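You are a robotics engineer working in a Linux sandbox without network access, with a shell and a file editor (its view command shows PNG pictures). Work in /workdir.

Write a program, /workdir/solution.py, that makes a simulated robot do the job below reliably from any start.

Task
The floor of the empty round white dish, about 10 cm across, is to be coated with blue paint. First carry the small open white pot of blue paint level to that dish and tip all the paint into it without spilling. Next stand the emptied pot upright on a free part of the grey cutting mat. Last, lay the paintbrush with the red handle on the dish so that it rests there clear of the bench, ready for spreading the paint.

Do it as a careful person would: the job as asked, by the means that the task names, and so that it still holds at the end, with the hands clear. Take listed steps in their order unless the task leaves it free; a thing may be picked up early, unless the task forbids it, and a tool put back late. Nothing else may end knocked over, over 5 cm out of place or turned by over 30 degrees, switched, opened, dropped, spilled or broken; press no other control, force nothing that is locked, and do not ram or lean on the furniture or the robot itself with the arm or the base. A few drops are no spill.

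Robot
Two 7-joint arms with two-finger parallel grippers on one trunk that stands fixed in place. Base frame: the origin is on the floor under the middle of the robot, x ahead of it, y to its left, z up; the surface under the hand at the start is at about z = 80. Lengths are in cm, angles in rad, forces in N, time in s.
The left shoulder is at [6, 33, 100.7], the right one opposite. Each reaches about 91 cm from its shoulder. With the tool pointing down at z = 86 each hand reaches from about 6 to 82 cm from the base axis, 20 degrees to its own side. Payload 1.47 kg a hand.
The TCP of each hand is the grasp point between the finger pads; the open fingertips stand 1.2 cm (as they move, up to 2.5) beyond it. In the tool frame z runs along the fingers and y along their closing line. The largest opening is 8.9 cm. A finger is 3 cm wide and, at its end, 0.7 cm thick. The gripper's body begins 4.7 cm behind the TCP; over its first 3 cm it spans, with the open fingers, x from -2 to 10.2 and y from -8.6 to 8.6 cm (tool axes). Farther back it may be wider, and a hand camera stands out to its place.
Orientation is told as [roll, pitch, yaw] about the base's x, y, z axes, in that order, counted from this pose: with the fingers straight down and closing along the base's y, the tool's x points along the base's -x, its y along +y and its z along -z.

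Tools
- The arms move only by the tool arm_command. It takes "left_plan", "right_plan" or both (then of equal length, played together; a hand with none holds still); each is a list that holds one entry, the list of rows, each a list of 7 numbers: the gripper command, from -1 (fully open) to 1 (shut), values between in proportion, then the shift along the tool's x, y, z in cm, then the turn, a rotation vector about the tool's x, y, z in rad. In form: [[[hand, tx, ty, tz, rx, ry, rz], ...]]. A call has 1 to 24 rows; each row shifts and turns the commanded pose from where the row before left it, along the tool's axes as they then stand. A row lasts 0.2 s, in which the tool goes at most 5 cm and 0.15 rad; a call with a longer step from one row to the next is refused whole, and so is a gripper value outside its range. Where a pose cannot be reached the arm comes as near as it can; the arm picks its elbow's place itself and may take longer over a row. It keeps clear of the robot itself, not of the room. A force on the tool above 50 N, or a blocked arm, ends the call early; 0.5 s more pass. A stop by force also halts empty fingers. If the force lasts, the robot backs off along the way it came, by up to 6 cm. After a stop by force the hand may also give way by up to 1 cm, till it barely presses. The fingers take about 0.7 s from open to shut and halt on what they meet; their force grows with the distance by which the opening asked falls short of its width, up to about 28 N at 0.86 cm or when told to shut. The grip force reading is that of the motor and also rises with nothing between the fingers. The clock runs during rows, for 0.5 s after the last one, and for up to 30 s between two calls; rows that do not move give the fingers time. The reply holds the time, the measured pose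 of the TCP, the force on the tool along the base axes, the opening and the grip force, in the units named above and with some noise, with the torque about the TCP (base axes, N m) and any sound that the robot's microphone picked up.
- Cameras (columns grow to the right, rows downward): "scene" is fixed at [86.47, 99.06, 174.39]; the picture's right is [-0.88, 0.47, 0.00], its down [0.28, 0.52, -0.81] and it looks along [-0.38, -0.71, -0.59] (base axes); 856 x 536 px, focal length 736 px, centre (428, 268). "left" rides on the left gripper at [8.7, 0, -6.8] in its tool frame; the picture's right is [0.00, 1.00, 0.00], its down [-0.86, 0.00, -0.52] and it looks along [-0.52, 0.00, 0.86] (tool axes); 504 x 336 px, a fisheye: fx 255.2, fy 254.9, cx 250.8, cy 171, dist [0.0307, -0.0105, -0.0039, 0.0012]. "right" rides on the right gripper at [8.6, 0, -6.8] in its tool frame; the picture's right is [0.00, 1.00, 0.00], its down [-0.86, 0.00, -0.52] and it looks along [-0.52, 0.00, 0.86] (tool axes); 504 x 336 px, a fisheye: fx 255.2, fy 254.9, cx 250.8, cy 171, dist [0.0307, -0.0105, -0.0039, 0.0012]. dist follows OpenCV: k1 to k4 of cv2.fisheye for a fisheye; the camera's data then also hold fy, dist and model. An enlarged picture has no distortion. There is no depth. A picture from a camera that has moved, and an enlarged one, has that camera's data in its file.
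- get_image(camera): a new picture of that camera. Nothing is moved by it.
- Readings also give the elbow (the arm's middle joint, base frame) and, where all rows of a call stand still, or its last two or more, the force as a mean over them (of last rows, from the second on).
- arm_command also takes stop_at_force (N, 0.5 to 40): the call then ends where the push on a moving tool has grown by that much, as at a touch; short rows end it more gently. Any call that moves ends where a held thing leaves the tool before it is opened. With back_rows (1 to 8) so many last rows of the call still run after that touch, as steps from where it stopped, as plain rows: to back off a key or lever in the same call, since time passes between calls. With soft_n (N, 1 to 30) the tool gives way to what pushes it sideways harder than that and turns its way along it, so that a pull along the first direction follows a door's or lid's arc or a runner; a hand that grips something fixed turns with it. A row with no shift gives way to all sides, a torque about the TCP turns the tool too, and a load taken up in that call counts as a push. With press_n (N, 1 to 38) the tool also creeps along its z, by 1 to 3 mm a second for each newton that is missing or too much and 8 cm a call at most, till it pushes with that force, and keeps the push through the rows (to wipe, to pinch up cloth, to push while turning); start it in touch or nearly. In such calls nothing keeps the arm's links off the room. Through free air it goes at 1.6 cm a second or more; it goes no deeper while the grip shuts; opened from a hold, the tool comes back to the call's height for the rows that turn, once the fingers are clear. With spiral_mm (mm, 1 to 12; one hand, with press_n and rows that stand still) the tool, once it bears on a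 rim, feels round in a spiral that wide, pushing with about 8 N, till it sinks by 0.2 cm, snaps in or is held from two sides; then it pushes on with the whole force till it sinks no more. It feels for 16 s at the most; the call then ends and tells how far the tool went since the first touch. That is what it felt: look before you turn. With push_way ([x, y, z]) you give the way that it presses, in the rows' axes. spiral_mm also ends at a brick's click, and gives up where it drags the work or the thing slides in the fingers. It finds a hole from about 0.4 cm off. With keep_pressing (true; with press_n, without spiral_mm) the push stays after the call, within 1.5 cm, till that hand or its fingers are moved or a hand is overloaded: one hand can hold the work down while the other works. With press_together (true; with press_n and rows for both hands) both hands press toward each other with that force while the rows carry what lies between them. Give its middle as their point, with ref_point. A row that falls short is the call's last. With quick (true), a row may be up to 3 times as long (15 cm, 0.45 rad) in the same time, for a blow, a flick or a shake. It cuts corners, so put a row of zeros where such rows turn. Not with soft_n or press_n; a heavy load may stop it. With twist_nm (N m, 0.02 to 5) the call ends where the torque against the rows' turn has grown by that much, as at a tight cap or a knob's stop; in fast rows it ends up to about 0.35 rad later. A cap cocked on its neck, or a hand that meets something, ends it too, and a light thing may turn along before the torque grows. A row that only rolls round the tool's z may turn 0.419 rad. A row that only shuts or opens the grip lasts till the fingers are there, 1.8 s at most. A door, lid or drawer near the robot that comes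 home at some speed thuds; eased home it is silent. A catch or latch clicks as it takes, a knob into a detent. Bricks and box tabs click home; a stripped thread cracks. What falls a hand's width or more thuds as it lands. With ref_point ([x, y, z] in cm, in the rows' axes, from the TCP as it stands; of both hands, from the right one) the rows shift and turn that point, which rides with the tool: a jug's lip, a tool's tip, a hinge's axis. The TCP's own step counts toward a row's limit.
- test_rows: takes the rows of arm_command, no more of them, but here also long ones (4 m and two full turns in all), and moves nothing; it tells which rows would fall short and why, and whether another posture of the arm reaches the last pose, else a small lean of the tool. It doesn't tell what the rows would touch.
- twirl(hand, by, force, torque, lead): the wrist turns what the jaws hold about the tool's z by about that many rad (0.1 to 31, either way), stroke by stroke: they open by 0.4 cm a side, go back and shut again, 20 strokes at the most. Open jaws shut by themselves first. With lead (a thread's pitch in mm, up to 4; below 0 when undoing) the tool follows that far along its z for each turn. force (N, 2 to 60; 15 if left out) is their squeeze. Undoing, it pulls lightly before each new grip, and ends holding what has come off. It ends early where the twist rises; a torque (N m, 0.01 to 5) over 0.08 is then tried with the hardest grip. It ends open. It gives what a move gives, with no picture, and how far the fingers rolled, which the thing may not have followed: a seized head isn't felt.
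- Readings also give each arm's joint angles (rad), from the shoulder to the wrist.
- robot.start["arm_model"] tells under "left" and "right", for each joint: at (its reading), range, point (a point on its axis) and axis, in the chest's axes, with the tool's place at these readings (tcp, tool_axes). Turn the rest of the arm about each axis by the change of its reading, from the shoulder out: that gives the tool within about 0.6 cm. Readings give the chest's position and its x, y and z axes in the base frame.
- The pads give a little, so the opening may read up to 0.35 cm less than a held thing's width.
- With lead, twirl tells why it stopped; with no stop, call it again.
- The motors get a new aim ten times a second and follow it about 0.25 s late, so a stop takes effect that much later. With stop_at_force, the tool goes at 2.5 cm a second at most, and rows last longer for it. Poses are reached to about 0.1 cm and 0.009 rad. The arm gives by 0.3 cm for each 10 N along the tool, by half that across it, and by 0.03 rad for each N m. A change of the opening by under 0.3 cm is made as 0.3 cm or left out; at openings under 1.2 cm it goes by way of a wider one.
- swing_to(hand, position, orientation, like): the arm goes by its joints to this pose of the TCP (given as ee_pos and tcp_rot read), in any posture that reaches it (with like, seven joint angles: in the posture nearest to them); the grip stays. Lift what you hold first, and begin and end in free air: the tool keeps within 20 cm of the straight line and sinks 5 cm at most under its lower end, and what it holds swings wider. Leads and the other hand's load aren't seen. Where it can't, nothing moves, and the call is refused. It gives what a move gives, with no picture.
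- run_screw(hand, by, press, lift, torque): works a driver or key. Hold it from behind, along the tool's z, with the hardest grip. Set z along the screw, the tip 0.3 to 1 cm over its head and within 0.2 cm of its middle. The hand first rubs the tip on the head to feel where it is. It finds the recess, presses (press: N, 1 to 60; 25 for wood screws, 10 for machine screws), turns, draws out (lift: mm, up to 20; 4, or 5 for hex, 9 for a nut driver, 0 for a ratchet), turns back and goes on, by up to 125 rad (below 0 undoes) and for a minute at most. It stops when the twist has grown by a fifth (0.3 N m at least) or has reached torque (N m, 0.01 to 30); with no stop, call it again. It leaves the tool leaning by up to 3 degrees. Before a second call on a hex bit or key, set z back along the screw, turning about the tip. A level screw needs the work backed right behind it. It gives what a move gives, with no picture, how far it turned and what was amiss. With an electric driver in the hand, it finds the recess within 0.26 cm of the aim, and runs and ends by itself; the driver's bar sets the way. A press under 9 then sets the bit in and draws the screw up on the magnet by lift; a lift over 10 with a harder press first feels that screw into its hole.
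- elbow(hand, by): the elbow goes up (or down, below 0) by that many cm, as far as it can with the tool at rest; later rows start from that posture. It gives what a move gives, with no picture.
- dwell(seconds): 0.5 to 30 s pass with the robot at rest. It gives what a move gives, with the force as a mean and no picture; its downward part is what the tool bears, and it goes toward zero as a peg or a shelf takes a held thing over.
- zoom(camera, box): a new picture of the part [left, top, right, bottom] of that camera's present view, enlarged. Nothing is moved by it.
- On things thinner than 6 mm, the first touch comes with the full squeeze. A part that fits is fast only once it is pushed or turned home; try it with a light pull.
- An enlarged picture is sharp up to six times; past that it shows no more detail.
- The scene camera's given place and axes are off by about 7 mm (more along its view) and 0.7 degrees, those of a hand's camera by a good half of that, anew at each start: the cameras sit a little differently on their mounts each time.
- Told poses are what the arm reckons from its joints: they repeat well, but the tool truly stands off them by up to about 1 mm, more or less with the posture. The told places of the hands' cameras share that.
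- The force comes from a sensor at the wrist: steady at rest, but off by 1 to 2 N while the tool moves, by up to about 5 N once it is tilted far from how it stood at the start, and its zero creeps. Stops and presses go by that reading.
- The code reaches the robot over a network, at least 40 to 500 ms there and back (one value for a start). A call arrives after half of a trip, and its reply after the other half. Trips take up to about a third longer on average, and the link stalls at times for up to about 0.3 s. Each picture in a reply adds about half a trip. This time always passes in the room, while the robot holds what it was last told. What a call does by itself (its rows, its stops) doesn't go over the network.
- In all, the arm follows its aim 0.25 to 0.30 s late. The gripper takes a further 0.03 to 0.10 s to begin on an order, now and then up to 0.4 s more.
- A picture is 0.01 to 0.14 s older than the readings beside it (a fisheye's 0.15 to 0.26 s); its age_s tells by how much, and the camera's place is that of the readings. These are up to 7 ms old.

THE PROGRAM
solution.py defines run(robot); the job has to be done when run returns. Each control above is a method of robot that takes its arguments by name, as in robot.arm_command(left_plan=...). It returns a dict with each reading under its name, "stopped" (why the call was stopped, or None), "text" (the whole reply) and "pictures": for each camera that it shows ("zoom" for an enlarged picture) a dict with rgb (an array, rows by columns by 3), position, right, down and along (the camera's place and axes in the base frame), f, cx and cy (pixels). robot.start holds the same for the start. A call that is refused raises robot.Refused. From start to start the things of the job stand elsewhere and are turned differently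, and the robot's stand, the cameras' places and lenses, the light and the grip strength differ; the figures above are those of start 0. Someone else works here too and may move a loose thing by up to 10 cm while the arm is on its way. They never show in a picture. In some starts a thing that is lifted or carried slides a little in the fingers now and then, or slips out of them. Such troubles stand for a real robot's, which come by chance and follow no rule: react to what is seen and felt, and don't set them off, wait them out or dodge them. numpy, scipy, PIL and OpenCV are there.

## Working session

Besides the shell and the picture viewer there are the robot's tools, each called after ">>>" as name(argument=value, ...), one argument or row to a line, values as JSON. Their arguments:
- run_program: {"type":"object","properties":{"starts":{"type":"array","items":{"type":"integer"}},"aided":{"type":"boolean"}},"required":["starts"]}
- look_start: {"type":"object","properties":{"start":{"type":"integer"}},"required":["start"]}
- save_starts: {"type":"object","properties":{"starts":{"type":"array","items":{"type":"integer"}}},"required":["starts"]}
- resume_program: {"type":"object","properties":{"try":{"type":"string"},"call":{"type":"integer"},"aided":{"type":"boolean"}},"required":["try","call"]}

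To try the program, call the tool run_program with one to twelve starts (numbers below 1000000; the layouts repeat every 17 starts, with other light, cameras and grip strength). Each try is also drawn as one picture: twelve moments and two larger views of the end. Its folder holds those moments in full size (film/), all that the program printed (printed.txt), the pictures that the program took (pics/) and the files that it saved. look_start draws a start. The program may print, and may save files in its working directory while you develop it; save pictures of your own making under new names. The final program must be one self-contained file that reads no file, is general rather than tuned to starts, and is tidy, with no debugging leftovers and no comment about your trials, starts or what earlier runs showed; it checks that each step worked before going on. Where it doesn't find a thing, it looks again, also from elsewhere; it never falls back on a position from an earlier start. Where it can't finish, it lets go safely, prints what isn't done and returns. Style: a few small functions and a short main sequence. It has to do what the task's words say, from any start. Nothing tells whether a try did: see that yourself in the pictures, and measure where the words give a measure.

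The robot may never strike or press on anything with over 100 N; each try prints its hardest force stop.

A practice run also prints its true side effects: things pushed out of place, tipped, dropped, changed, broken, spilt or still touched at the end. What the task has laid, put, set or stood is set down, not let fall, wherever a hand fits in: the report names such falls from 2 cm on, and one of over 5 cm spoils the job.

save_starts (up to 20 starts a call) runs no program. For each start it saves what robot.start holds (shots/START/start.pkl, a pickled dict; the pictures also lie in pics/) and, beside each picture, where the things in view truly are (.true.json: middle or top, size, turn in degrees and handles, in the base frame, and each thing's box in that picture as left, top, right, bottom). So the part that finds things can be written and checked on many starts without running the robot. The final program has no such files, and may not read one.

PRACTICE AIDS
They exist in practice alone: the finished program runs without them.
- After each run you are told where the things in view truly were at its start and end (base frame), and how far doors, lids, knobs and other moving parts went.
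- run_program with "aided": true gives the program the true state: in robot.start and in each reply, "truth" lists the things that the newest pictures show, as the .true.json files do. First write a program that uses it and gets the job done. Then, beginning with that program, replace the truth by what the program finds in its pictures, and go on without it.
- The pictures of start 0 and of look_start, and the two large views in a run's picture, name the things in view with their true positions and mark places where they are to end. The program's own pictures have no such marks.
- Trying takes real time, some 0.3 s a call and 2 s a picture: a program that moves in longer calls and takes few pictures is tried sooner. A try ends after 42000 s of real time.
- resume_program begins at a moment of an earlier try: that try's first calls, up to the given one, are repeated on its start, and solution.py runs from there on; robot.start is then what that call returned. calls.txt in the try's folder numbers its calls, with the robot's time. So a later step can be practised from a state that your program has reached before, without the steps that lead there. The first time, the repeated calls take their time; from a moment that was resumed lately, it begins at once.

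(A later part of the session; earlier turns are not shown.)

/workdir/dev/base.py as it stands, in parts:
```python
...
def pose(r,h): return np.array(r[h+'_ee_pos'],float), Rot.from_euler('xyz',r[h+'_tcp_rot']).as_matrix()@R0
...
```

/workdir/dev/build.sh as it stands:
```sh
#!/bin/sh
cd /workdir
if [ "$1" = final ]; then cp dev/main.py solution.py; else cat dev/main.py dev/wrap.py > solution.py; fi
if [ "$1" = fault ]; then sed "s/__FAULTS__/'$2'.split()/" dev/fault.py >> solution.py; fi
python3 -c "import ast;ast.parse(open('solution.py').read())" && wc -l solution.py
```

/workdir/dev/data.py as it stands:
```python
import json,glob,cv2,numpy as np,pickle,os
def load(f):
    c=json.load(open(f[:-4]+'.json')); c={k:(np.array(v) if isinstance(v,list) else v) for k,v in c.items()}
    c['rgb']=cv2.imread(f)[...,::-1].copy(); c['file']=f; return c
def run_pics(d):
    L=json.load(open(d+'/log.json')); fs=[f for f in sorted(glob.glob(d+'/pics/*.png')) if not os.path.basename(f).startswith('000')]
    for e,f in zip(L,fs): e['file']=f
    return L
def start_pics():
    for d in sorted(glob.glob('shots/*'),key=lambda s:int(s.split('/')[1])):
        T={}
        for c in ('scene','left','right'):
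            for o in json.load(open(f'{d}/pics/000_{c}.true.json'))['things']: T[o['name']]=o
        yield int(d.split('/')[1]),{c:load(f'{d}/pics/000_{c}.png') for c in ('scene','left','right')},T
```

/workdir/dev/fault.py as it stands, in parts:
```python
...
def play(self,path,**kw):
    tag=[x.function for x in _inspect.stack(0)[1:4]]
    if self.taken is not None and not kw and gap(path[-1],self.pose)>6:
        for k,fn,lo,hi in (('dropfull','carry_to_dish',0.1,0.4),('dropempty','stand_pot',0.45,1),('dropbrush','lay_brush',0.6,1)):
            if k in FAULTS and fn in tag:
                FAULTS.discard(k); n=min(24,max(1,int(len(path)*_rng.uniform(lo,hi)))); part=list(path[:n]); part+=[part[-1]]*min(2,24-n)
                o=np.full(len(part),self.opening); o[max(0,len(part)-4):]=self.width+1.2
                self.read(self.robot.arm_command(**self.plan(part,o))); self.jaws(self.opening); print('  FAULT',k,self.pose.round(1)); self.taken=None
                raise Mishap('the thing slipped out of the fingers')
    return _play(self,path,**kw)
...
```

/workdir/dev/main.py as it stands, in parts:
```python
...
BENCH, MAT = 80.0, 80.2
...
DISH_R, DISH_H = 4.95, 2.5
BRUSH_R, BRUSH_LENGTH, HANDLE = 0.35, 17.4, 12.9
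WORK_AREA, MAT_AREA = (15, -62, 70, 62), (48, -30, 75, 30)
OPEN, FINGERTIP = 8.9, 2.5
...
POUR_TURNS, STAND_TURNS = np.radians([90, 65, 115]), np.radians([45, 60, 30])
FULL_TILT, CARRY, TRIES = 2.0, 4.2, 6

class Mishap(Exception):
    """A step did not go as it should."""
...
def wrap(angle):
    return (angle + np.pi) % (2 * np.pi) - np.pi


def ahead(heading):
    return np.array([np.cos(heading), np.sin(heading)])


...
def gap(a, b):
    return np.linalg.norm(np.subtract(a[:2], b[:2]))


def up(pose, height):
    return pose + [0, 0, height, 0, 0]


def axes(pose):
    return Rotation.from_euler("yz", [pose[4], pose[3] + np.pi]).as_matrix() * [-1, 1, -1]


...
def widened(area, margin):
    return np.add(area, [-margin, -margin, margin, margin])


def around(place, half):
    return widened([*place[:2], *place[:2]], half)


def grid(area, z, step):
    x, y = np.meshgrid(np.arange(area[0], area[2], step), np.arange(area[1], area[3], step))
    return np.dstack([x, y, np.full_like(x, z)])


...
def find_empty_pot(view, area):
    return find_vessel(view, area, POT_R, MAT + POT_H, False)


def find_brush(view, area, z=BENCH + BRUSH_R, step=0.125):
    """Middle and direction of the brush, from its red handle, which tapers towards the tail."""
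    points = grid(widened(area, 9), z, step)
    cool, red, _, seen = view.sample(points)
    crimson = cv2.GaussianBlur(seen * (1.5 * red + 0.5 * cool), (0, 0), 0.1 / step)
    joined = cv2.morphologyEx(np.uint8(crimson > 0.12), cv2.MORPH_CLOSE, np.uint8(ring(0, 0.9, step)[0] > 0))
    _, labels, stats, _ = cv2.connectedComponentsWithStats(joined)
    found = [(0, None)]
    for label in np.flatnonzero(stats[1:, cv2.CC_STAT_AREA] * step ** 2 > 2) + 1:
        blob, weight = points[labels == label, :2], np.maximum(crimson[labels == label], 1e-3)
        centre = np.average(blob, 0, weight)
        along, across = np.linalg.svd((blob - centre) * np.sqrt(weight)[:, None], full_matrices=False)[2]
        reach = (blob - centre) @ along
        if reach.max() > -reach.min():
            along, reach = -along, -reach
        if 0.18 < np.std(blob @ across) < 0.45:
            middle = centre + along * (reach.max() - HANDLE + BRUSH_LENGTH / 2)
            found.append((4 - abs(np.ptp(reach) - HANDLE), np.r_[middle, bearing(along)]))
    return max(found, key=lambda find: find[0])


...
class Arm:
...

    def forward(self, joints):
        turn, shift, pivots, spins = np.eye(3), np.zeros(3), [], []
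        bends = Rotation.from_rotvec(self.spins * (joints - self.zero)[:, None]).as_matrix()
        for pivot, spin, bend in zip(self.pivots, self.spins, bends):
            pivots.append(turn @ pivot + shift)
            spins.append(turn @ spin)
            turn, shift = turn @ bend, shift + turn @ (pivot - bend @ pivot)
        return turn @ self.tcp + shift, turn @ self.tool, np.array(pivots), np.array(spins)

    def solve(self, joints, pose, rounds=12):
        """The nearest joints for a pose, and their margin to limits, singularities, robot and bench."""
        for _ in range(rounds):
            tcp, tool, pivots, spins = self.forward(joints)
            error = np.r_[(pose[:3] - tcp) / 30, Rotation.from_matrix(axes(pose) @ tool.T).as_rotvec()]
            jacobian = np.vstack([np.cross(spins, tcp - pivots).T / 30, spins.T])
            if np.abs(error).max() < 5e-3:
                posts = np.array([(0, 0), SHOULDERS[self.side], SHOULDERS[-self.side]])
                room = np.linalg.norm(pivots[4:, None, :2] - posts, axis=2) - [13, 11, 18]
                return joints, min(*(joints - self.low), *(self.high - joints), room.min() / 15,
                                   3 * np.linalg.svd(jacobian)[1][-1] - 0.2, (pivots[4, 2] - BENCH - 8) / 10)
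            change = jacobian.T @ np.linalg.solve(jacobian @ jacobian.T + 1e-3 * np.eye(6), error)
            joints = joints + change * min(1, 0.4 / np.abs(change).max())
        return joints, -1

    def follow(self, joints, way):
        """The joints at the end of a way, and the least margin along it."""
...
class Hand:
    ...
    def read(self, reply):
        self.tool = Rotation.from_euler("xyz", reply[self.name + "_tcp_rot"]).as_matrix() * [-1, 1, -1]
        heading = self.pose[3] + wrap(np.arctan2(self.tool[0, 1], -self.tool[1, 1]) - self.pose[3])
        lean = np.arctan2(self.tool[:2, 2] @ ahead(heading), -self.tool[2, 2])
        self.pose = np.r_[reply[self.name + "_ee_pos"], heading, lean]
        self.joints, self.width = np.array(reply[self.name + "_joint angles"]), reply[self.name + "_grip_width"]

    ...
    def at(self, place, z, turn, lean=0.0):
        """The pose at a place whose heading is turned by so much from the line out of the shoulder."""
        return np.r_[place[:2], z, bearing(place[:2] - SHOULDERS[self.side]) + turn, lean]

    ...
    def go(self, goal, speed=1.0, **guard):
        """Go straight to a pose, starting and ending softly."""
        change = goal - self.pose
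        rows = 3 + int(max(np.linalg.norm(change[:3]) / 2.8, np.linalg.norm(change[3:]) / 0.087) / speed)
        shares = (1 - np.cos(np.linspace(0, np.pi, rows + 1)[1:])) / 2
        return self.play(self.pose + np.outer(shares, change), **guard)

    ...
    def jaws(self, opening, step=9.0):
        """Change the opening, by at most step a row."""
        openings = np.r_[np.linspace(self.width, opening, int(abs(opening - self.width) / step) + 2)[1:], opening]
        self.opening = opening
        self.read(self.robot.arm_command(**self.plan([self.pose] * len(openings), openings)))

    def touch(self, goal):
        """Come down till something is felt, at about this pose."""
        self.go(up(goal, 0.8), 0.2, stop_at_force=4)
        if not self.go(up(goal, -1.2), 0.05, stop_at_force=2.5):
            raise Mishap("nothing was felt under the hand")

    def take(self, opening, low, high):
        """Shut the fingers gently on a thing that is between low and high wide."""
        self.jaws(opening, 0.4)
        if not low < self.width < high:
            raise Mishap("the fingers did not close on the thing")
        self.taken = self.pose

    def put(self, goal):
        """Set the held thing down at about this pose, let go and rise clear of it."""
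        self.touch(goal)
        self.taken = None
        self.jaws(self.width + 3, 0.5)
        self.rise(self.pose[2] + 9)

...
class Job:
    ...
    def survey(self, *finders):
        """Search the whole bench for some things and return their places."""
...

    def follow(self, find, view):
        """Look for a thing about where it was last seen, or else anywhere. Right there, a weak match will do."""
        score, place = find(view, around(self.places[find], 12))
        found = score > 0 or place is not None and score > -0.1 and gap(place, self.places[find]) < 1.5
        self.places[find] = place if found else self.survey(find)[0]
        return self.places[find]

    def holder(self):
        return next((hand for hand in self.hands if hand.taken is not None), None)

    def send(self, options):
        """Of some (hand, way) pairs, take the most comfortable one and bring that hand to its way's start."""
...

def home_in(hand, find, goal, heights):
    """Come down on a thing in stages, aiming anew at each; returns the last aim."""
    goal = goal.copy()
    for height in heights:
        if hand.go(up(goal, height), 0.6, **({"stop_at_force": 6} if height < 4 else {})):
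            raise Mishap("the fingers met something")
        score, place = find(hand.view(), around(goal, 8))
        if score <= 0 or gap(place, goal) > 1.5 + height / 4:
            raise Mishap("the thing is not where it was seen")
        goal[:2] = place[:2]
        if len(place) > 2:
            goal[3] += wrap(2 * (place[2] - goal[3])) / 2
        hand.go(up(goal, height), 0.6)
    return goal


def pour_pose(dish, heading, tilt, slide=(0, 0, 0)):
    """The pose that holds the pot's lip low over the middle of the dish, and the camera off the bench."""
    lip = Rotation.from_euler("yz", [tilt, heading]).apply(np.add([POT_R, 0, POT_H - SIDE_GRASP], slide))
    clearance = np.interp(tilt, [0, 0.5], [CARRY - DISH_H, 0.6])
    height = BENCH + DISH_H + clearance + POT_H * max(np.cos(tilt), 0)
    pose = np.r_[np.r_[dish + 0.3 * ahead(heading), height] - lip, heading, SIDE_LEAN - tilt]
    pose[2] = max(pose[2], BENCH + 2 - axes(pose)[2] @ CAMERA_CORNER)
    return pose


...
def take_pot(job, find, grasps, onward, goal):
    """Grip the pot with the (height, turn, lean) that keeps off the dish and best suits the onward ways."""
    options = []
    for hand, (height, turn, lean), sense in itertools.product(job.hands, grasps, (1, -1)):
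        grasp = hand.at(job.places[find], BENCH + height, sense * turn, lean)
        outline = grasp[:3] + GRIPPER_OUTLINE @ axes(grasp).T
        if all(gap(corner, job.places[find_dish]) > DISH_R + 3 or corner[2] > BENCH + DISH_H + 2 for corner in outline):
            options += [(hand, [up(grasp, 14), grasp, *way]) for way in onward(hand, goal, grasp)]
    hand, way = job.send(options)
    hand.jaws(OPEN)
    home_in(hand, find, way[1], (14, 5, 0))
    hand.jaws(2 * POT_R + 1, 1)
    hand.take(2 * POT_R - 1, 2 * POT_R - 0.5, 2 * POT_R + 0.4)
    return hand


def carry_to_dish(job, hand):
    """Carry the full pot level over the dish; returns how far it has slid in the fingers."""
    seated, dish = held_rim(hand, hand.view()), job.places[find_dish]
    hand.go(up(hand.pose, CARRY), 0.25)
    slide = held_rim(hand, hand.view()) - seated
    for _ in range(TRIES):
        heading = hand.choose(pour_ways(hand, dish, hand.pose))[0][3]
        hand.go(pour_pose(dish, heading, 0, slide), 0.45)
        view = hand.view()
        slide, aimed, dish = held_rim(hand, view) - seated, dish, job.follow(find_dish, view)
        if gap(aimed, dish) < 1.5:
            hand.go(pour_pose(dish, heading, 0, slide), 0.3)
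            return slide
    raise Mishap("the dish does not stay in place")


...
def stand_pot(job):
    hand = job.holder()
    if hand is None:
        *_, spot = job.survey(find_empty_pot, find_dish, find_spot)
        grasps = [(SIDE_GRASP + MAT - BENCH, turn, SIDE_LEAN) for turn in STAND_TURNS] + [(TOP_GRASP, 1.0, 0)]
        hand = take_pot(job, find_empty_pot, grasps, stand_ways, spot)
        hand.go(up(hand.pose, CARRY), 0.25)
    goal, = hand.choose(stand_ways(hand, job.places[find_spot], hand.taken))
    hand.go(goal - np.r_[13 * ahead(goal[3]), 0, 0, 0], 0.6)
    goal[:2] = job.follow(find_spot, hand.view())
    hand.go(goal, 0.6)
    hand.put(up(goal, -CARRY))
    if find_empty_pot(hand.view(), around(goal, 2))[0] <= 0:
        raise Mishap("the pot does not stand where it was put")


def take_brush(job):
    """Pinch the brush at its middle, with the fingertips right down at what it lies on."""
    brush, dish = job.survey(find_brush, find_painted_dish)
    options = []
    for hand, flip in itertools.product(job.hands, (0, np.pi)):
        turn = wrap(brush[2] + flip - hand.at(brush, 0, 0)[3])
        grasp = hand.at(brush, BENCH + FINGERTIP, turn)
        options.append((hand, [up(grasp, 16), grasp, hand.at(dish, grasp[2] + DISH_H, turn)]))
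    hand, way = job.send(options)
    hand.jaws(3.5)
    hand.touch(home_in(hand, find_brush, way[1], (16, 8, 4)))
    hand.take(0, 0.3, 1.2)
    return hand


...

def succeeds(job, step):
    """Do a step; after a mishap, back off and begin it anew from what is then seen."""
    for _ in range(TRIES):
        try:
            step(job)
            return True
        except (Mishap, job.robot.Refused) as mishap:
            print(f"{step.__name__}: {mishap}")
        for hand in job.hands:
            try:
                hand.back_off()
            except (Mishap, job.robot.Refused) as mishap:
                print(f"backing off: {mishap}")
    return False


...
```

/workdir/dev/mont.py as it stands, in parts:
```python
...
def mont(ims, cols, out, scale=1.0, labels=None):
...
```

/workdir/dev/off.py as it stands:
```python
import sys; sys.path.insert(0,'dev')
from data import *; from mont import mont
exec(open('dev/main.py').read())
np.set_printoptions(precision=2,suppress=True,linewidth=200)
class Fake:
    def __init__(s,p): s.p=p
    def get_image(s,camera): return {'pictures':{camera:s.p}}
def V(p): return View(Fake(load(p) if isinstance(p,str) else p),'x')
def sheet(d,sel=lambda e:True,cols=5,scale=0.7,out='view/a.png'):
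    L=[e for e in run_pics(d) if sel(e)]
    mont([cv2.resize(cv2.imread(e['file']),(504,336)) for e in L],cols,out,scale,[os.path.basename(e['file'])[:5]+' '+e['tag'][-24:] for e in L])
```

```bash
cd /workdir && python3 - <<'E'
exec(open('dev/off.py').read())
A=[e for e in run_pics('runs/011_start6') if 'stand' in e['tag'] and 'survey' not in e['tag'][-12:] or 'take_pot' in e['tag'] and e['clock']>170][:5]
for e in A:
    v=V(e['file']); print(os.path.basename(e['file']),e['tag'][-20:],e['clock'],np.round(e['hands'][e['cam']][0]),find_empty_pot(v,around((53.3,-2),8)),find_empty_pot(v,WORK_AREA))
S=[e for e in run_pics('runs/011_start6') if 'survey' in e['tag'] and e['clock']>170][:6]
for e in S: print(os.path.basename(e['file']),e['tag'][-20:],e['clock'],find_empty_pot(V(e['file']),WORK_AREA))
B=[e for e in run_pics('runs/011_start4') if e['clock']>285 and 'survey' not in e['tag']][:10]
C=[e for e in run_pics('runs/011_start10') if e['clock']>200 and 'survey' not in e['tag']][:5]
for e in B+C: print(os.path.basename(e['file']),e['tag'][-12:],np.round(e['hands'][e['cam']][0],1),e['all']['red paintbrush']['centre'])
L=A+B+C
mont([cv2.resize(cv2.imread(e['file']),(504,336)) for e in L],5,'view/a.png',0.65,[os.path.basename(e['file'])[:5]+' '+e['tag'][-24:] for e in L])
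E
```

```text
125_right.png pot/take_pot/home_in 186.4 [53. -2. 99.] (np.float32(0.22011518), array([53.05, -1.5 ])) (np.float32(0.22906965), array([53.12, -1.5 ]))
129_right.png pot/take_pot/home_in 190.8 [53. -2. 90.] (np.float32(0.1316678), array([53.05, -1.38])) (np.float32(0.122083604), array([53.12, -1.38]))
132_right.png pot/take_pot/home_in 195.7 [53. -1. 85.] (np.float32(0.025327474), array([53.05, -1.12])) (np.float32(0.05558133), array([33.25, -9.75]))
145_right.png pot/take_pot/home_in 210.8 [53. -1. 99.] (np.float32(0.22185361), array([53.05, -1.5 ])) (np.float32(0.22111869), array([53.12, -1.5 ]))
148_right.png pot/take_pot/home_in 215.2 [53. -1. 90.] (np.float32(0.13530737), array([53.05, -1.38])) (np.float32(0.12048739), array([53.12, -1.38]))
137_right.png survey/survey 202.0 (np.float32(0.21624148), array([53.12, -1.5 ]))
138_left.png survey/survey 202.0 (np.float32(-0.063693285), array([52.38, -2.  ]))
156_right.png survey/survey 226.3 (np.float32(0.2183004), array([53. , -1.5]))
157_left.png survey/survey 226.3 (np.float32(-0.061428875), array([52.38, -2.  ]))
175_right.png survey/survey 250.7 (np.float32(0.21083146), array([53.12, -1.5 ]))
176_left.png survey/survey 250.7 (np.float32(-0.06023714), array([52.38, -2.  ]))
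230_right.png rush/home_in [33.1 10.4 98.6] [33.0, 10.4, 82.8]
234_right.png rush/home_in [34.4 10.2 90.4] [33.0, 10.4, 82.8]
237_right.png rush/home_in [34.9 10.1 86.4] [33.0, 10.4, 82.8]
245_right.png lay_brush [31.8  8.2 86.7] [29.2, 8.6, 84.5]
250_right.png lay_brush [31.2  8.6 94. ] [28.6, 9.1, 82.8]
262_right.png rush/home_in [29.6  9.1 98.5] [28.6, 9.1, 82.8]
265_right.png rush/home_in [29.9  9.  90.5] [28.6, 9.1, 82.8]
268_right.png rush/home_in [30.4  8.8 86.5] [28.6, 9.1, 82.8]
276_right.png lay_brush [31.3  8.5 86.7] [29.0, 8.9, 86.5]
296_right.png rush/home_in [29.7  9.1 98.5] [28.7, 9.1, 82.8]
154_right.png rush/home_in [47.4  0.8 98.5] [46.8, -3.5, 82.8]
162_right.png rush/home_in [45.3 -4.3 98.4] [46.8, -3.5, 82.8]
166_right.png rush/home_in [45.4 -3.8 90.5] [46.8, -3.5, 82.8]
169_right.png rush/home_in [44.8 -4.4 86.6] [46.8, -3.5, 82.8]
177_right.png lay_brush [47.  -6.8 86.7] [49.4, -5.3, 85.8]
```

View /workdir/view/a.png

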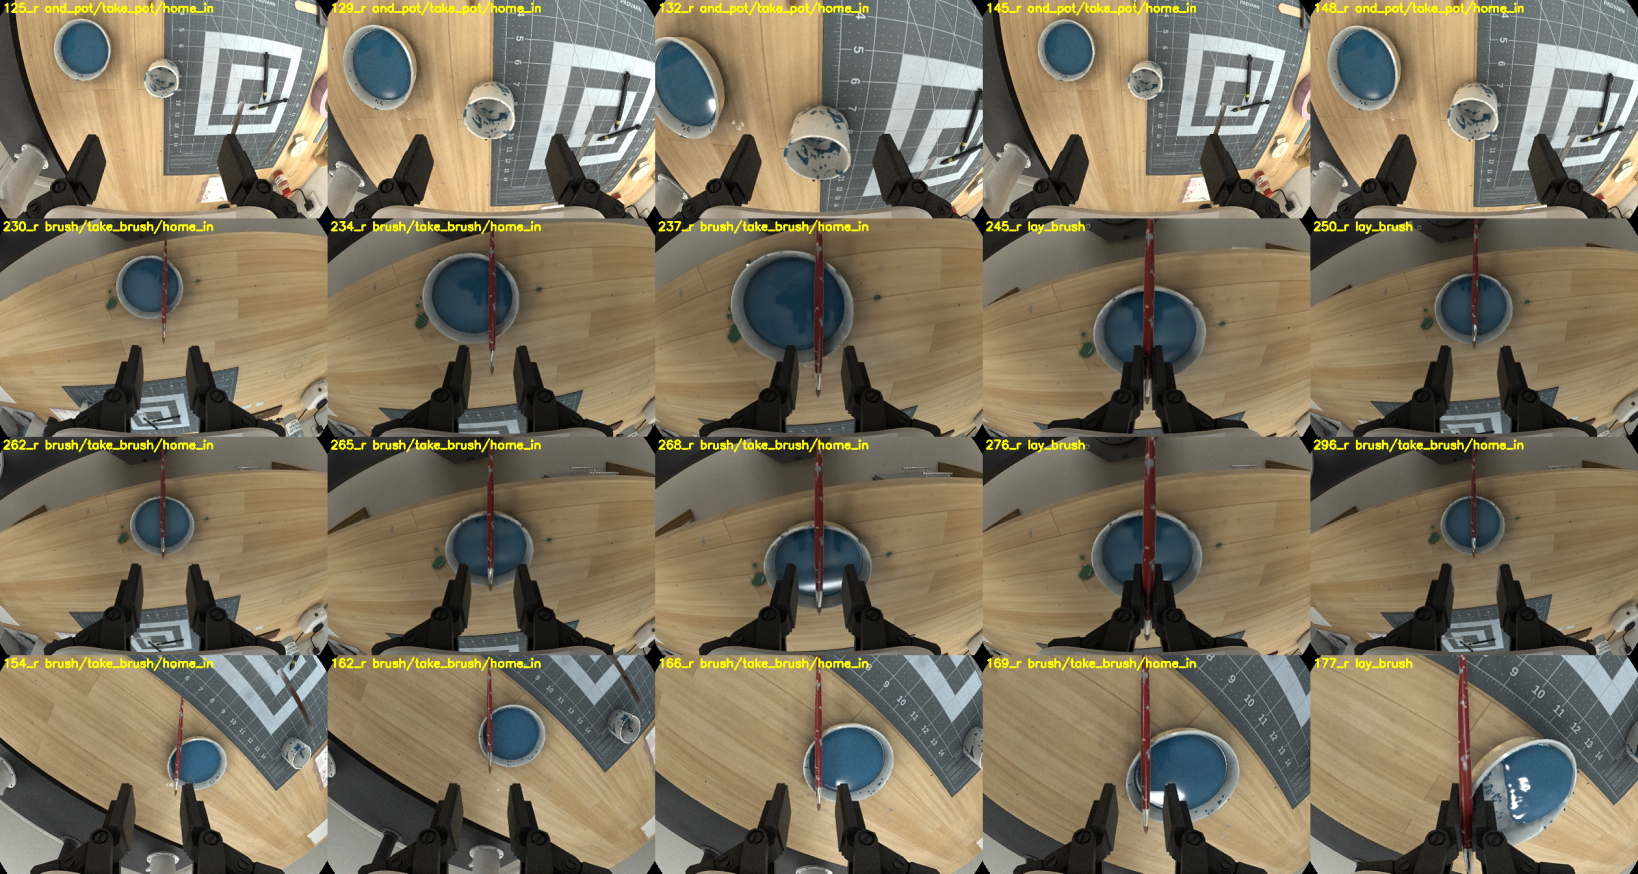

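```bash
cd /workdir && python3 - <<'E'
exec(open('dev/off.py').read())
L=[e for e in run_pics('runs/011_start4') if 30<e['clock']<180 and e['cam']=='left' or 120<e['clock']<180]
L=[e for e in L if 'home_in' not in e['tag']][:15]
for e in L: print(os.path.basename(e['file']),e['clock'],e['all']['blue paint pot']['centre'],e['all']['blue paint pot']['tilt'])
mont([cv2.resize(cv2.imread(e['file']),(504,336)) for e in L],5,'view/a.png',0.65,[os.path.basename(e['file'])[:5]+' '+e['tag'][-24:] for e in L])
E
```

```text
035_left.png 35.6 [41.5, -10.1, 82.1] 0
037_left.png 38.3 [41.6, -10.2, 86.3] 0
046_left.png 47.9 [31.5, -1.7, 82.0] 0
067_left.png 74.9 [31.5, -1.6, 82.0] 0
074_left.png 84.1 [31.4, -1.9, 82.0] 0
094_left.png 105.8 [31.4, -1.9, 82.0] 0
102_left.png 115.0 [31.3, -2.0, 82.0] 0
122_left.png 136.7 [31.3, -2.0, 82.0] 0
124_left.png 139.4 [31.3, -2.0, 86.2] 0
128_left.png 142.1 [30.8, 6.3, 86.1] 1
137_left.png 168.9 [30.2, 5.0, 87.1] 4
145_right.png 179.3 [36.3, -1.3, 82.0] 0
146_left.png 179.3 [36.3, -1.3, 82.0] 0
```

View /workdir/view/a.png

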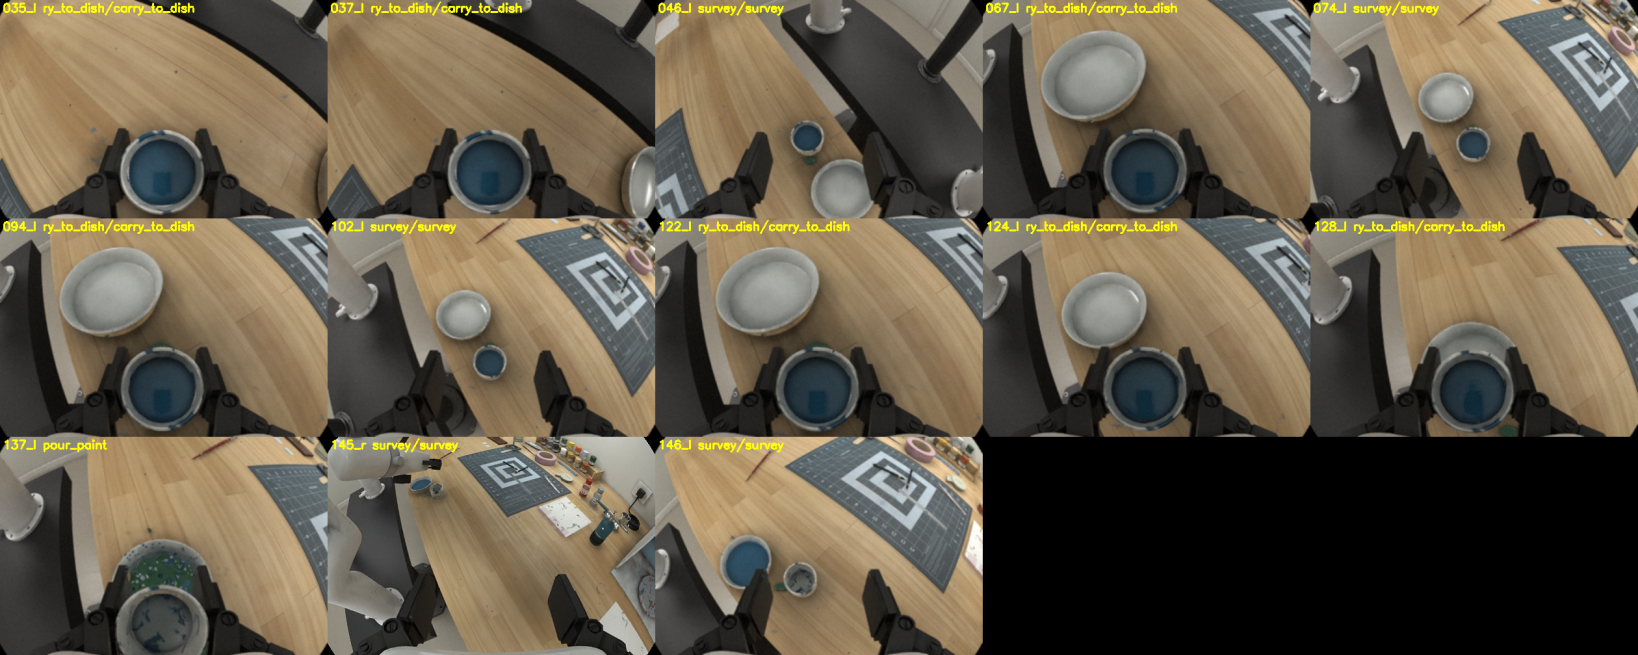

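```bash
cd /workdir && python3 - <<'E'
s=open('dev/main.py').read()
def between(a,b,new):
    global s
    i=s.index(a); j=s.index(b,i); s=s[:i]+new+s[j:]
s=s.replace("FULL_TILT, CARRY, TRIES = 2.0, 4.2, 6","FULL_TILT, CARRY, TRIES = 2.0, 4.2, 10")
between('    def touch(self','    def take(self','''    def touch(self, goal, beyond=1.2):
        """Come down to a pose and at most so far beyond; True if something is felt on the way."""
        self.go(up(goal, 0.8), 0.2, stop_at_force=4)
        return self.go(up(goal, -beyond), 0.05, stop_at_force=2.5)

''')
s=s.replace('''        self.touch(goal)
        self.taken = None
''','''        if not self.touch(goal):
            raise Mishap("nothing was felt under the held thing")
        self.taken = None
''')
between('    def follow(self, find','    def holder','''    def glance(self, find, view):
        """Whether a thing is seen about where it last was; right there, a weak match will do."""
        score, place = find(view, around(self.places[find], 12))
        if score > 0 or place is not None and score > -0.1 and gap(place, self.places[find]) < 1.5:
            self.places[find] = place
        return self.places[find] is place

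    def track(self, find, view):
        """The place of a thing, from this view or else from a search."""
        return self.places[find] if self.glance(find, view) else self.survey(find)[0]

''')
s=s.replace("job.follow(","job.track(")
between('def home_in','def pour_pose','''def home_in(job, hand, find, goal, heights):
    """Come down on a thing in stages, aiming anew at each; returns the last aim."""
    for height in heights:
        if hand.go(up(goal, height), 0.6, **({} if height else {"stop_at_force": 6})):
            raise Mishap("the fingers met something")
        if not job.glance(find, hand.view()) or gap(job.places[find], goal) > 1.5 + height / 4:
            raise Mishap("the thing is not where it was seen")
        x, y, *direction = job.places[find]
        goal = np.r_[x, y, goal[2], goal[3] + (wrap(2 * (direction[0] - goal[3])) / 2 if direction else 0), goal[4]]
        hand.go(up(goal, height), 0.6)
    return goal


''')
s=s.replace("home_in(hand, find, way[1], (14, 5, 0))","home_in(job, hand, find, way[1], (14, 5, 0))")
between('def take_brush','def succeeds','''def shift_to_circle(pose, centre, radius):
    """The shortest shift along a pose's heading that ends on a circle; infinite if the line misses it."""
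    along, across = np.array([ahead(pose[3]), ahead(pose[3] + np.pi / 2)]) @ (centre - pose[:2])
    return along - np.copysign(np.sqrt(radius ** 2 - across ** 2), along) if abs(across) < radius else np.inf


def take_brush(job):
    """Pinch the brush with the fingertips; returns the hand and how far ahead of the middle it holds it.

    A brush that lies on the dish is taken where it crosses the rim, and one beside the dish where the
    fingers have room, so that they never close on the dish.
    """
    brush, dish = job.survey(find_brush, find_painted_dish)
    options = []
    for hand, flip in itertools.product(job.hands, (0, np.pi)):
        turn = wrap(brush[2] + flip - hand.at(brush, 0, 0)[3])
        grasp = hand.at(brush, BENCH + FINGERTIP, turn)
        options.append((hand, [up(grasp, 16), grasp, hand.at(dish, grasp[2] + DISH_H, turn)]))
    hand, way = job.send(options)
    hand.jaws(3.5)
    middle = home_in(job, hand, find_brush, way[1], (16, 8))
    view = hand.view()
    job.glance(find_painted_dish, view)
    dish, (score, brush) = job.places[find_painted_dish], find_brush(view, around(middle, 6), BENCH + DISH_H)
    raised = np.r_[brush[:2], up(middle, DISH_H)[2:]] if score > 0 else middle
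    shift = shift_to_circle(raised, dish, DISH_R - 0.1)
    if abs(shift) < 7:
        middle, beyond = raised, 0.05
    else:
        shift, beyond = shift_to_circle(middle, dish, DISH_R + 3.2) if gap(middle, dish) < DISH_R + 3.2 else 0, 1.2
    hand.go(up(forward(middle, shift), 3), 0.6)
    hand.touch(forward(middle, shift), beyond)
    hand.take(0, 0.3, 0.85)
    return hand, shift


def lay_brush(job):
    hand, shift = take_brush(job)
    dish, z = job.places[find_painted_dish], max(BENCH + FINGERTIP + CARRY, hand.pose[2] + DISH_H + 0.5)
    hand.go(up(hand.pose, z - hand.pose[2]), 0.25)
    for _ in range(TRIES):
        hand.go(hand.at(dish, z, hand.turn(hand.taken)), 0.6)
        dish = job.track(find_painted_dish, hand.view())
        if gap(dish, hand.pose) < 1:
            break
    goal = forward(np.r_[dish, z, hand.pose[3:]], shift)
    hand.go(goal, 0.6)
    hand.put(up(goal, BENCH + FINGERTIP + DISH_H - z))
    hand.go(forward(hand.pose, -shift))
    view = hand.view()
    score, brush = find_brush(view, around(dish, 6), BENCH + DISH_H)
    if score <= 0 or gap(brush, job.track(find_painted_dish, view)) > 2.5:
        raise Mishap("the brush does not lie across the dish")


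''')
s=s.replace("def find_brush(view, area, z=BENCH + BRUSH_R, step=0.125):","def find_brush(view, area, z=BENCH, step=0.125):")
s=s.replace('''    """Middle and direction of the brush, from its red handle, which tapers towards the tail."""
    points = grid(widened(area, 9), z, step)''','''    """Middle and direction of the brush lying at height z, from its red handle, which tapers to the tail."""
    points = grid(widened(area, 9), z + BRUSH_R, step)''')
s=s.replace('''def axes(pose):''','''def forward(pose, distance):
    return pose + np.r_[distance * ahead(pose[3]), 0, 0, 0]


def axes(pose):''')
s=s.replace("hand.go(goal - np.r_[13 * ahead(goal[3]), 0, 0, 0], 0.6)","hand.go(forward(goal, -13), 0.6)")
s=s.replace("def forward(self, joints)","def place(self, joints)").replace("self.forward(joints)","self.place(joints)")
open('dev/main.py','w').write(s)
f=open('dev/fault.py').read()
f=f.replace("('dropbrush','lay_brush',0.6,1)","('dropbrush','lay_brush',0.65,0.95)")
open('dev/fault.py','w').write(f)
E
dev/build.sh fault "dropempty dropbrush"
```

```text
714 solution.py
```

>>> run_program(
  starts=[4,6,10,20,24,26],
  aided=true,
)

```text
start 4: the program ran to its end; ended at 403 s after 267 calls; force stops 0; side effects: none; picture: runs/012_start4/film.png
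truly, at the start (base frame, cm): blue paint pot middle [41.5, -10.1, 82.0], turned 36.0 degrees; white dish middle [31.4, 8.4, 81.2], turned -143.0 degrees; cutting mat top [69.0, 0.0, 80.2], turned -90.0 degrees; red paintbrush middle [51.3, 31.4, 80.3], turned 25.0 degrees; steel rule middle [68.5, -10.0, 80.2], turned -90.0 degrees
truly, at the end (base frame, cm): blue paint pot middle [62.0, -18.2, 82.2], turned 29.0 degrees; white dish middle [31.7, 8.5, 81.2], turned -140.0 degrees; cutting mat top [69.0, 0.0, 80.2], turned -90.0 degrees; red paintbrush middle [31.2, 8.7, 82.8], turned -9.0 degrees
truly, parts that move: tweezers leg turns from 4 (shut) to 0 (open) degrees: 4.2 at the start, 4.2 to 4.2 on the way, 4.2 at the end; airbrush trigger slides from 0 (shut) to 4 (open) mm: -0 at the start, -0 to -0 on the way, -0 at the end; holder arm turns from -100 (shut) to 100 (open) degrees: 0 at the start, 0 to 0 on the way, 0 at the end; mixer power button slides from 0 (shut) to 2 (open) mm: -0 at the start, -0 to -0 on the way, -0 at the end; holder clip turns from 0 (shut) to 26 (open) degrees: -0 at the start, -0 to -0 on the way, -0 at the end
  held pot 26.1 pour_paint/carry_to_dish/carry_to_dish [-0.8  0.1  0.3] 0
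  stop 31.3 carry_to_dish/carry_to_dish stopped in row 8 (left hand): the held thing left the tool; the comman
pour_paint: the thing slipped out of the fingers
  stop 62.6 carry_to_dish/carry_to_dish stopped in row 9 (left hand): the held thing left the tool; the comman
pour_paint: the thing slipped out of the fingers
  held pot 93.6 pour_paint/carry_to_dish/carry_to_dish [-1.8  0.1  1. ] 0
  stop 96.4 carry_to_dish/carry_to_dish stopped in row 10 (left hand): the held thing left the tool; the comma
pour_paint: the thing slipped out of the fingers
  test pour_paint/take_pot/send/can right hand would fall short: row 6 (row 6: the arm would meet the other arm; short by 1.0 cm and 0.227 rad; no clear posture reach
  test pour_paint/take_pot/send/can right hand would fall short: row 6 (row 6: the arm would meet the other arm; short by 1.0 cm and 0.227 rad; no clear posture reach
  test pour_paint/take_pot/send/can right hand would fall short: row 6 (row 6: the arm would meet the other arm; short by 1.0 cm and 0.227 rad; no clear posture reach
  held pot 141.3 pour_paint/carry_to_dish/carry_to_dish [-0.9 -0.   0.1] 0
  test pour_paint/carry_to_dish/carry_to_dish/choose/can right hand would fall short: row 5 (row 5: the arm would meet the other arm; short by 1.0 cm and 0.227 rad; no clear posture reach
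  FAULT dropempty [ 44.3 -10.2  87.    1.8   1. ]
stand_pot: the thing slipped out of the fingers
  held pot 221.5 stand_pot [-0.8  0.   3. ] 0
stand_pot: the arm fell short
  MOVED blue paint pot 265.6 stand_pot/take_pot/home_in [41.7, -6.5, 82.0] [46.5, -9.6, 82.0] 0
stand_pot: the thing is not where it was seen
  FAULT dropbrush [33.5  9.4 86.6 -0.3 -0. ]
lay_brush: the thing slipped out of the fingers
  MOVED red paintbrush 352.6 survey/survey [51.3, 31.4, 80.3] [35.2, 13.6, 80.3] 90
  held ush 385.0 lay_brush [ 3.2 -0.   2.2] 90
Done.

start 6: the program ran to its end; ended at 293 s after 161 calls; force stops 0; side effects: none; picture: runs/012_start6/film.png
truly, at the start (base frame, cm): blue paint pot middle [30.4, -25.1, 82.0], turned -98.0 degrees; white dish middle [40.6, 2.9, 81.2], turned -80.0 degrees; cutting mat top [69.0, -5.0, 80.2], turned -90.0 degrees; red paintbrush middle [51.5, 16.6, 80.3], turned -91.0 degrees
truly, at the end (base frame, cm): blue paint pot middle [60.4, -21.4, 82.2], turned -65.0 degrees; white dish middle [40.6, 2.9, 81.2], turned -80.0 degrees; cutting mat top [69.0, -5.0, 80.2], turned -90.0 degrees; red paintbrush middle [40.6, 3.7, 82.8], turned -102.0 degrees
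truly, parts that move: tweezers leg turns from 4 (shut) to 0 (open) degrees: 4.2 at the start, 4.2 to 4.2 on the way, 4.2 at the end; holder arm turns from -100 (shut) to 100 (open) degrees: 0 at the start, 0 to 0 on the way, 0 at the end; airbrush power button slides from 0 (shut) to 2 (open) mm: -0 at the start, -0 to -0 on the way, -0 at the end; airbrush trigger slides from 0 (shut) to 4 (open) mm: -0 at the start, -0 to -0 on the way, -0 at the end; holder clip turns from 0 (shut) to 26 (open) degrees: -0 at the start, -0 to -0 on the way, -0 at the end
  held pot 30.2 pour_paint/carry_to_dish/carry_to_dish [-0.6  0.   0.6] 0
  FAULT dropempty [58.6 -7.  86.8 -1.6  1. ]
stand_pot: the thing slipped out of the fingers
stand_pot: the thing is not where it was seen
stand_pot: the thing is not where it was seen
  held pot 171.0 stand_pot [-0.8 -0.   2.7] 0
  FAULT dropbrush [42.8  5.9 86.7  1.3 -0. ]
lay_brush: the thing slipped out of the fingers
  MOVED red paintbrush 234.9 survey/survey [51.5, 16.6, 80.3] [47.0, 9.1, 80.3] 90
  held ush 270.1 lay_brush [ 0.6 -0.   2.2] 90
Done.

start 10: the program ran to its end; ended at 253 s after 152 calls; force stops 0; side effects: none; picture: runs/012_start10/film.png
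truly, at the start (base frame, cm): blue paint pot middle [32.4, -20.2, 82.0], turned -101.0 degrees; white dish middle [46.9, -7.6, 81.2], turned 0.0 degrees; cutting mat top [69.0, -5.0, 80.2], turned -90.0 degrees; red paintbrush middle [44.7, 26.0, 80.3], turned -112.0 degrees
truly, at the end (base frame, cm): blue paint pot middle [63.2, -20.7, 82.2], turned -85.0 degrees; white dish middle [46.9, -7.6, 81.2], turned -1.0 degrees; cutting mat top [69.0, -5.0, 80.2], turned -90.0 degrees; red paintbrush middle [47.4, -7.4, 82.8], turned -141.0 degrees
truly, parts that move: tweezers leg turns from 4 (shut) to 0 (open) degrees: 4.2 at the start, 4.2 to 4.2 on the way, 4.2 at the end; airbrush power button slides from 0 (shut) to 2 (open) mm: -0 at the start, -0 to -0 on the way, -0 at the end; airbrush trigger slides from 0 (shut) to 4 (open) mm: -0 at the start, -0 to -0 on the way, -0 at the end; mixer power button slides from 0 (shut) to 2 (open) mm: -0 at the start, -0 to -0 on the way, -0 at the end; holder arm turns from -100 (shut) to 100 (open) degrees: 0 at the start, 0 to 0 on the way, 0 at the end
  held pot 26.5 pour_paint/carry_to_dish/carry_to_dish [-0.7  0.   0.5] 0
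  held pot 29.2 pour_paint/carry_to_dish/carry_to_dish [-1.7 -0.   1.3] 0
  stop 32.5 carry_to_dish/carry_to_dish stopped in row 12 (left hand): the held thing left the tool; the comma
pour_paint: the thing slipped out of the fingers
  held pot 64.6 pour_paint/carry_to_dish/carry_to_dish [-0.6  0.1  0.5] 0
  FAULT dropempty [ 47.  -16.9  87.    0.3   1. ]
stand_pot: the thing slipped out of the fingers
  held pot 146.7 stand_pot [-0.4  0.1  2.8] 0
  FAULT dropbrush [46.9  2.2 86.7 -2.4 -0. ]
lay_brush: the thing slipped out of the fingers
  MOVED red paintbrush 204.0 survey/survey [44.7, 26.0, 80.3] [46.5, 6.6, 80.3] 1
  held ush 233.2 lay_brush [0.  0.  2.2] 1
Done.

start 20: the program ran to its end; ended at 422 s after 264 calls; force stops 0; side effects: none; picture: runs/012_start20/film.png
truly, at the start (base frame, cm): blue paint pot middle [34.7, -3.3, 82.0], turned 68.0 degrees; white dish middle [36.6, 13.3, 81.2], turned 26.0 degrees; cutting mat top [74.0, 5.0, 80.2], turned -90.0 degrees; red paintbrush middle [42.5, 29.2, 80.3], turned 116.0 degrees
truly, at the end (base frame, cm): blue paint pot middle [66.7, -11.6, 82.2], turned 93.0 degrees; white dish middle [36.6, 13.3, 81.2], turned 26.0 degrees; cutting mat top [74.0, 5.0, 80.2], turned -90.0 degrees; red paintbrush middle [38.2, 18.3, 82.6], turned 101.0 degrees
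truly, parts that move: tweezers leg turns from 4 (shut) to 0 (open) degrees: 4.2 at the start, 4.2 to 4.2 on the way, 4.2 at the end; holder arm turns from -100 (shut) to 100 (open) degrees: 0 at the start, 0 to 0 on the way, 0 at the end; airbrush trigger slides from 0 (shut) to 4 (open) mm: -0 at the start, -0 to -0 on the way, -0 at the end
  held pot 29.2 pour_paint/carry_to_dish/carry_to_dish [-0.8 -0.1  0.4] 0
  FAULT dropempty [54.8  6.9 87.1 -1.5  1. ]
stand_pot: the thing slipped out of the fingers
stand_pot: the thing is not where it was seen
  MOVED blue paint pot 133.3 stand_pot/take_pot/home_in [50.1, 9.1, 82.0] [53.2, 14.2, 82.0] 0
stand_pot: the thing is not where it was seen
  held pot 179.0 stand_pot [-1.2 -0.1  0.1] 0
  FAULT dropbrush [36.7 14.6 86.7  1.6  0. ]
lay_brush: the thing slipped out of the fingers
  MOVED red paintbrush 248.4 survey/survey [42.5, 29.2, 80.3] [38.2, 18.3, 82.6] 21
lay_brush: the thing is not where it was seen
lay_brush: the thing is not where it was seen
lay_brush: the thing is not where it was seen
lay_brush: the thing is not where it was seen
lay_brush: the thing is not where it was seen
lay_brush: the thing is not where it was seen
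lay_brush: the thing is not where it was seen
lay_brush: the thing is not where it was seen
lay_brush: the thing is not where it was seen
Not done: lay_brush

start 24: the program ran to its end; ended at 358 s after 217 calls; force stops 0; side effects: none; picture: runs/012_start24/film.png
truly, at the start (base frame, cm): blue paint pot middle [44.7, -19.7, 82.0], turned -166.0 degrees; white dish middle [32.1, -15.8, 81.2], turned -46.0 degrees; cutting mat top [69.0, -5.0, 80.2], turned -90.0 degrees; red paintbrush middle [45.7, 14.6, 80.3], turned 52.0 degrees
truly, at the end (base frame, cm): blue paint pot middle [42.0, -1.9, 82.0], turned -120.0 degrees; white dish middle [32.1, -15.8, 81.2], turned -46.0 degrees; cutting mat top [69.0, -5.0, 80.2], turned -90.0 degrees; red paintbrush middle [45.7, 14.6, 80.3], turned 52.0 degrees
truly, parts that move: tweezers leg turns from 4 (shut) to 0 (open) degrees: 4.2 at the start, 4.2 to 4.2 on the way, 4.2 at the end; airbrush trigger slides from 0 (shut) to 4 (open) mm: -0 at the start, -0 to -0 on the way, -0 at the end; airbrush power button slides from 0 (shut) to 2 (open) mm: -0 at the start, -0 to -0 on the way, -0 at the end
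  held pot 30.7 pour_paint/carry_to_dish/carry_to_dish [-0.3  0.   1. ] 0
  stop 33.8 carry_to_dish/carry_to_dish stopped in row 9 (right hand): the held thing left the tool; the comma
pour_paint: the thing slipped out of the fingers
  FAULT dropempty [42.9  1.1 86.9 -0.2  0.9]
stand_pot: the thing slipped out of the fingers
stand_pot: the thing is not where it was seen
stand_pot: the thing is not where it was seen
stand_pot: the thing is not where it was seen
stand_pot: the thing is not where it was seen
stand_pot: the thing is not where it was seen
stand_pot: the thing is not where it was seen
stand_pot: the thing is not where it was seen
stand_pot: the thing is not where it was seen
stand_pot: the thing is not where it was seen
Not done: stand_pot, lay_brush

start 26: the program ran to its end; ended at 274 s after 156 calls; force stops 0; side effects: none; picture: runs/012_start26/film.png
truly, at the start (base frame, cm): blue paint pot middle [29.4, -10.1, 82.0], turned -129.0 degrees; white dish middle [42.9, -6.8, 81.2], turned 120.0 degrees; cutting mat top [69.0, 5.0, 80.2], turned -90.0 degrees; red paintbrush middle [47.7, 25.5, 80.3], turned -98.0 degrees
truly, at the end (base frame, cm): blue paint pot middle [61.5, -10.6, 82.2], turned -165.0 degrees; white dish middle [42.9, -6.8, 81.2], turned 120.0 degrees; cutting mat top [69.0, 5.0, 80.2], turned -90.0 degrees; red paintbrush middle [43.5, -6.8, 82.8], turned -147.0 degrees
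truly, parts that move: tweezers leg turns from 4 (shut) to 0 (open) degrees: 4.2 at the start, 4.2 to 4.2 on the way, 4.2 at the end; holder arm turns from -100 (shut) to 100 (open) degrees: 0 at the start, 0 to 0 on the way, 0 at the end; airbrush power button slides from 0 (shut) to 2 (open) mm: -0 at the start, -0 to -0 on the way, -0 at the end; airbrush trigger slides from 0 (shut) to 4 (open) mm: -0 at the start, -0 to -0 on the way, -0 at the end
  held pot 28.6 pour_paint/carry_to_dish/carry_to_dish [-0.8 -0.   0.4] 0
  held pot 31.5 pour_paint/carry_to_dish/carry_to_dish [-2.4 -0.1  1.7] 0
pour_paint: the pot does not sit well in the fingers
  held pot 73.3 pour_paint/carry_to_dish/carry_to_dish [-0.7 -0.   0.4] 0
  held pot 80.7 pour_paint/carry_to_dish/carry_to_dish [-1.1 -0.   0.3] 3
  FAULT dropempty [57.  -0.6 87.  -1.9  1. ]
stand_pot: the thing slipped out of the fingers
  held pot 158.2 stand_pot [-0.1  0.1  2.8] 4
  FAULT dropbrush [43.6 -4.1 86.7  0.9 -0. ]
lay_brush: the thing slipped out of the fingers
  MOVED red paintbrush 224.8 survey/survey [47.7, 25.5, 80.3] [41.9, 2.2, 80.3] 1
  held ush 252.8 lay_brush [ 0.2 -0.   2.1] 1
Done.
```

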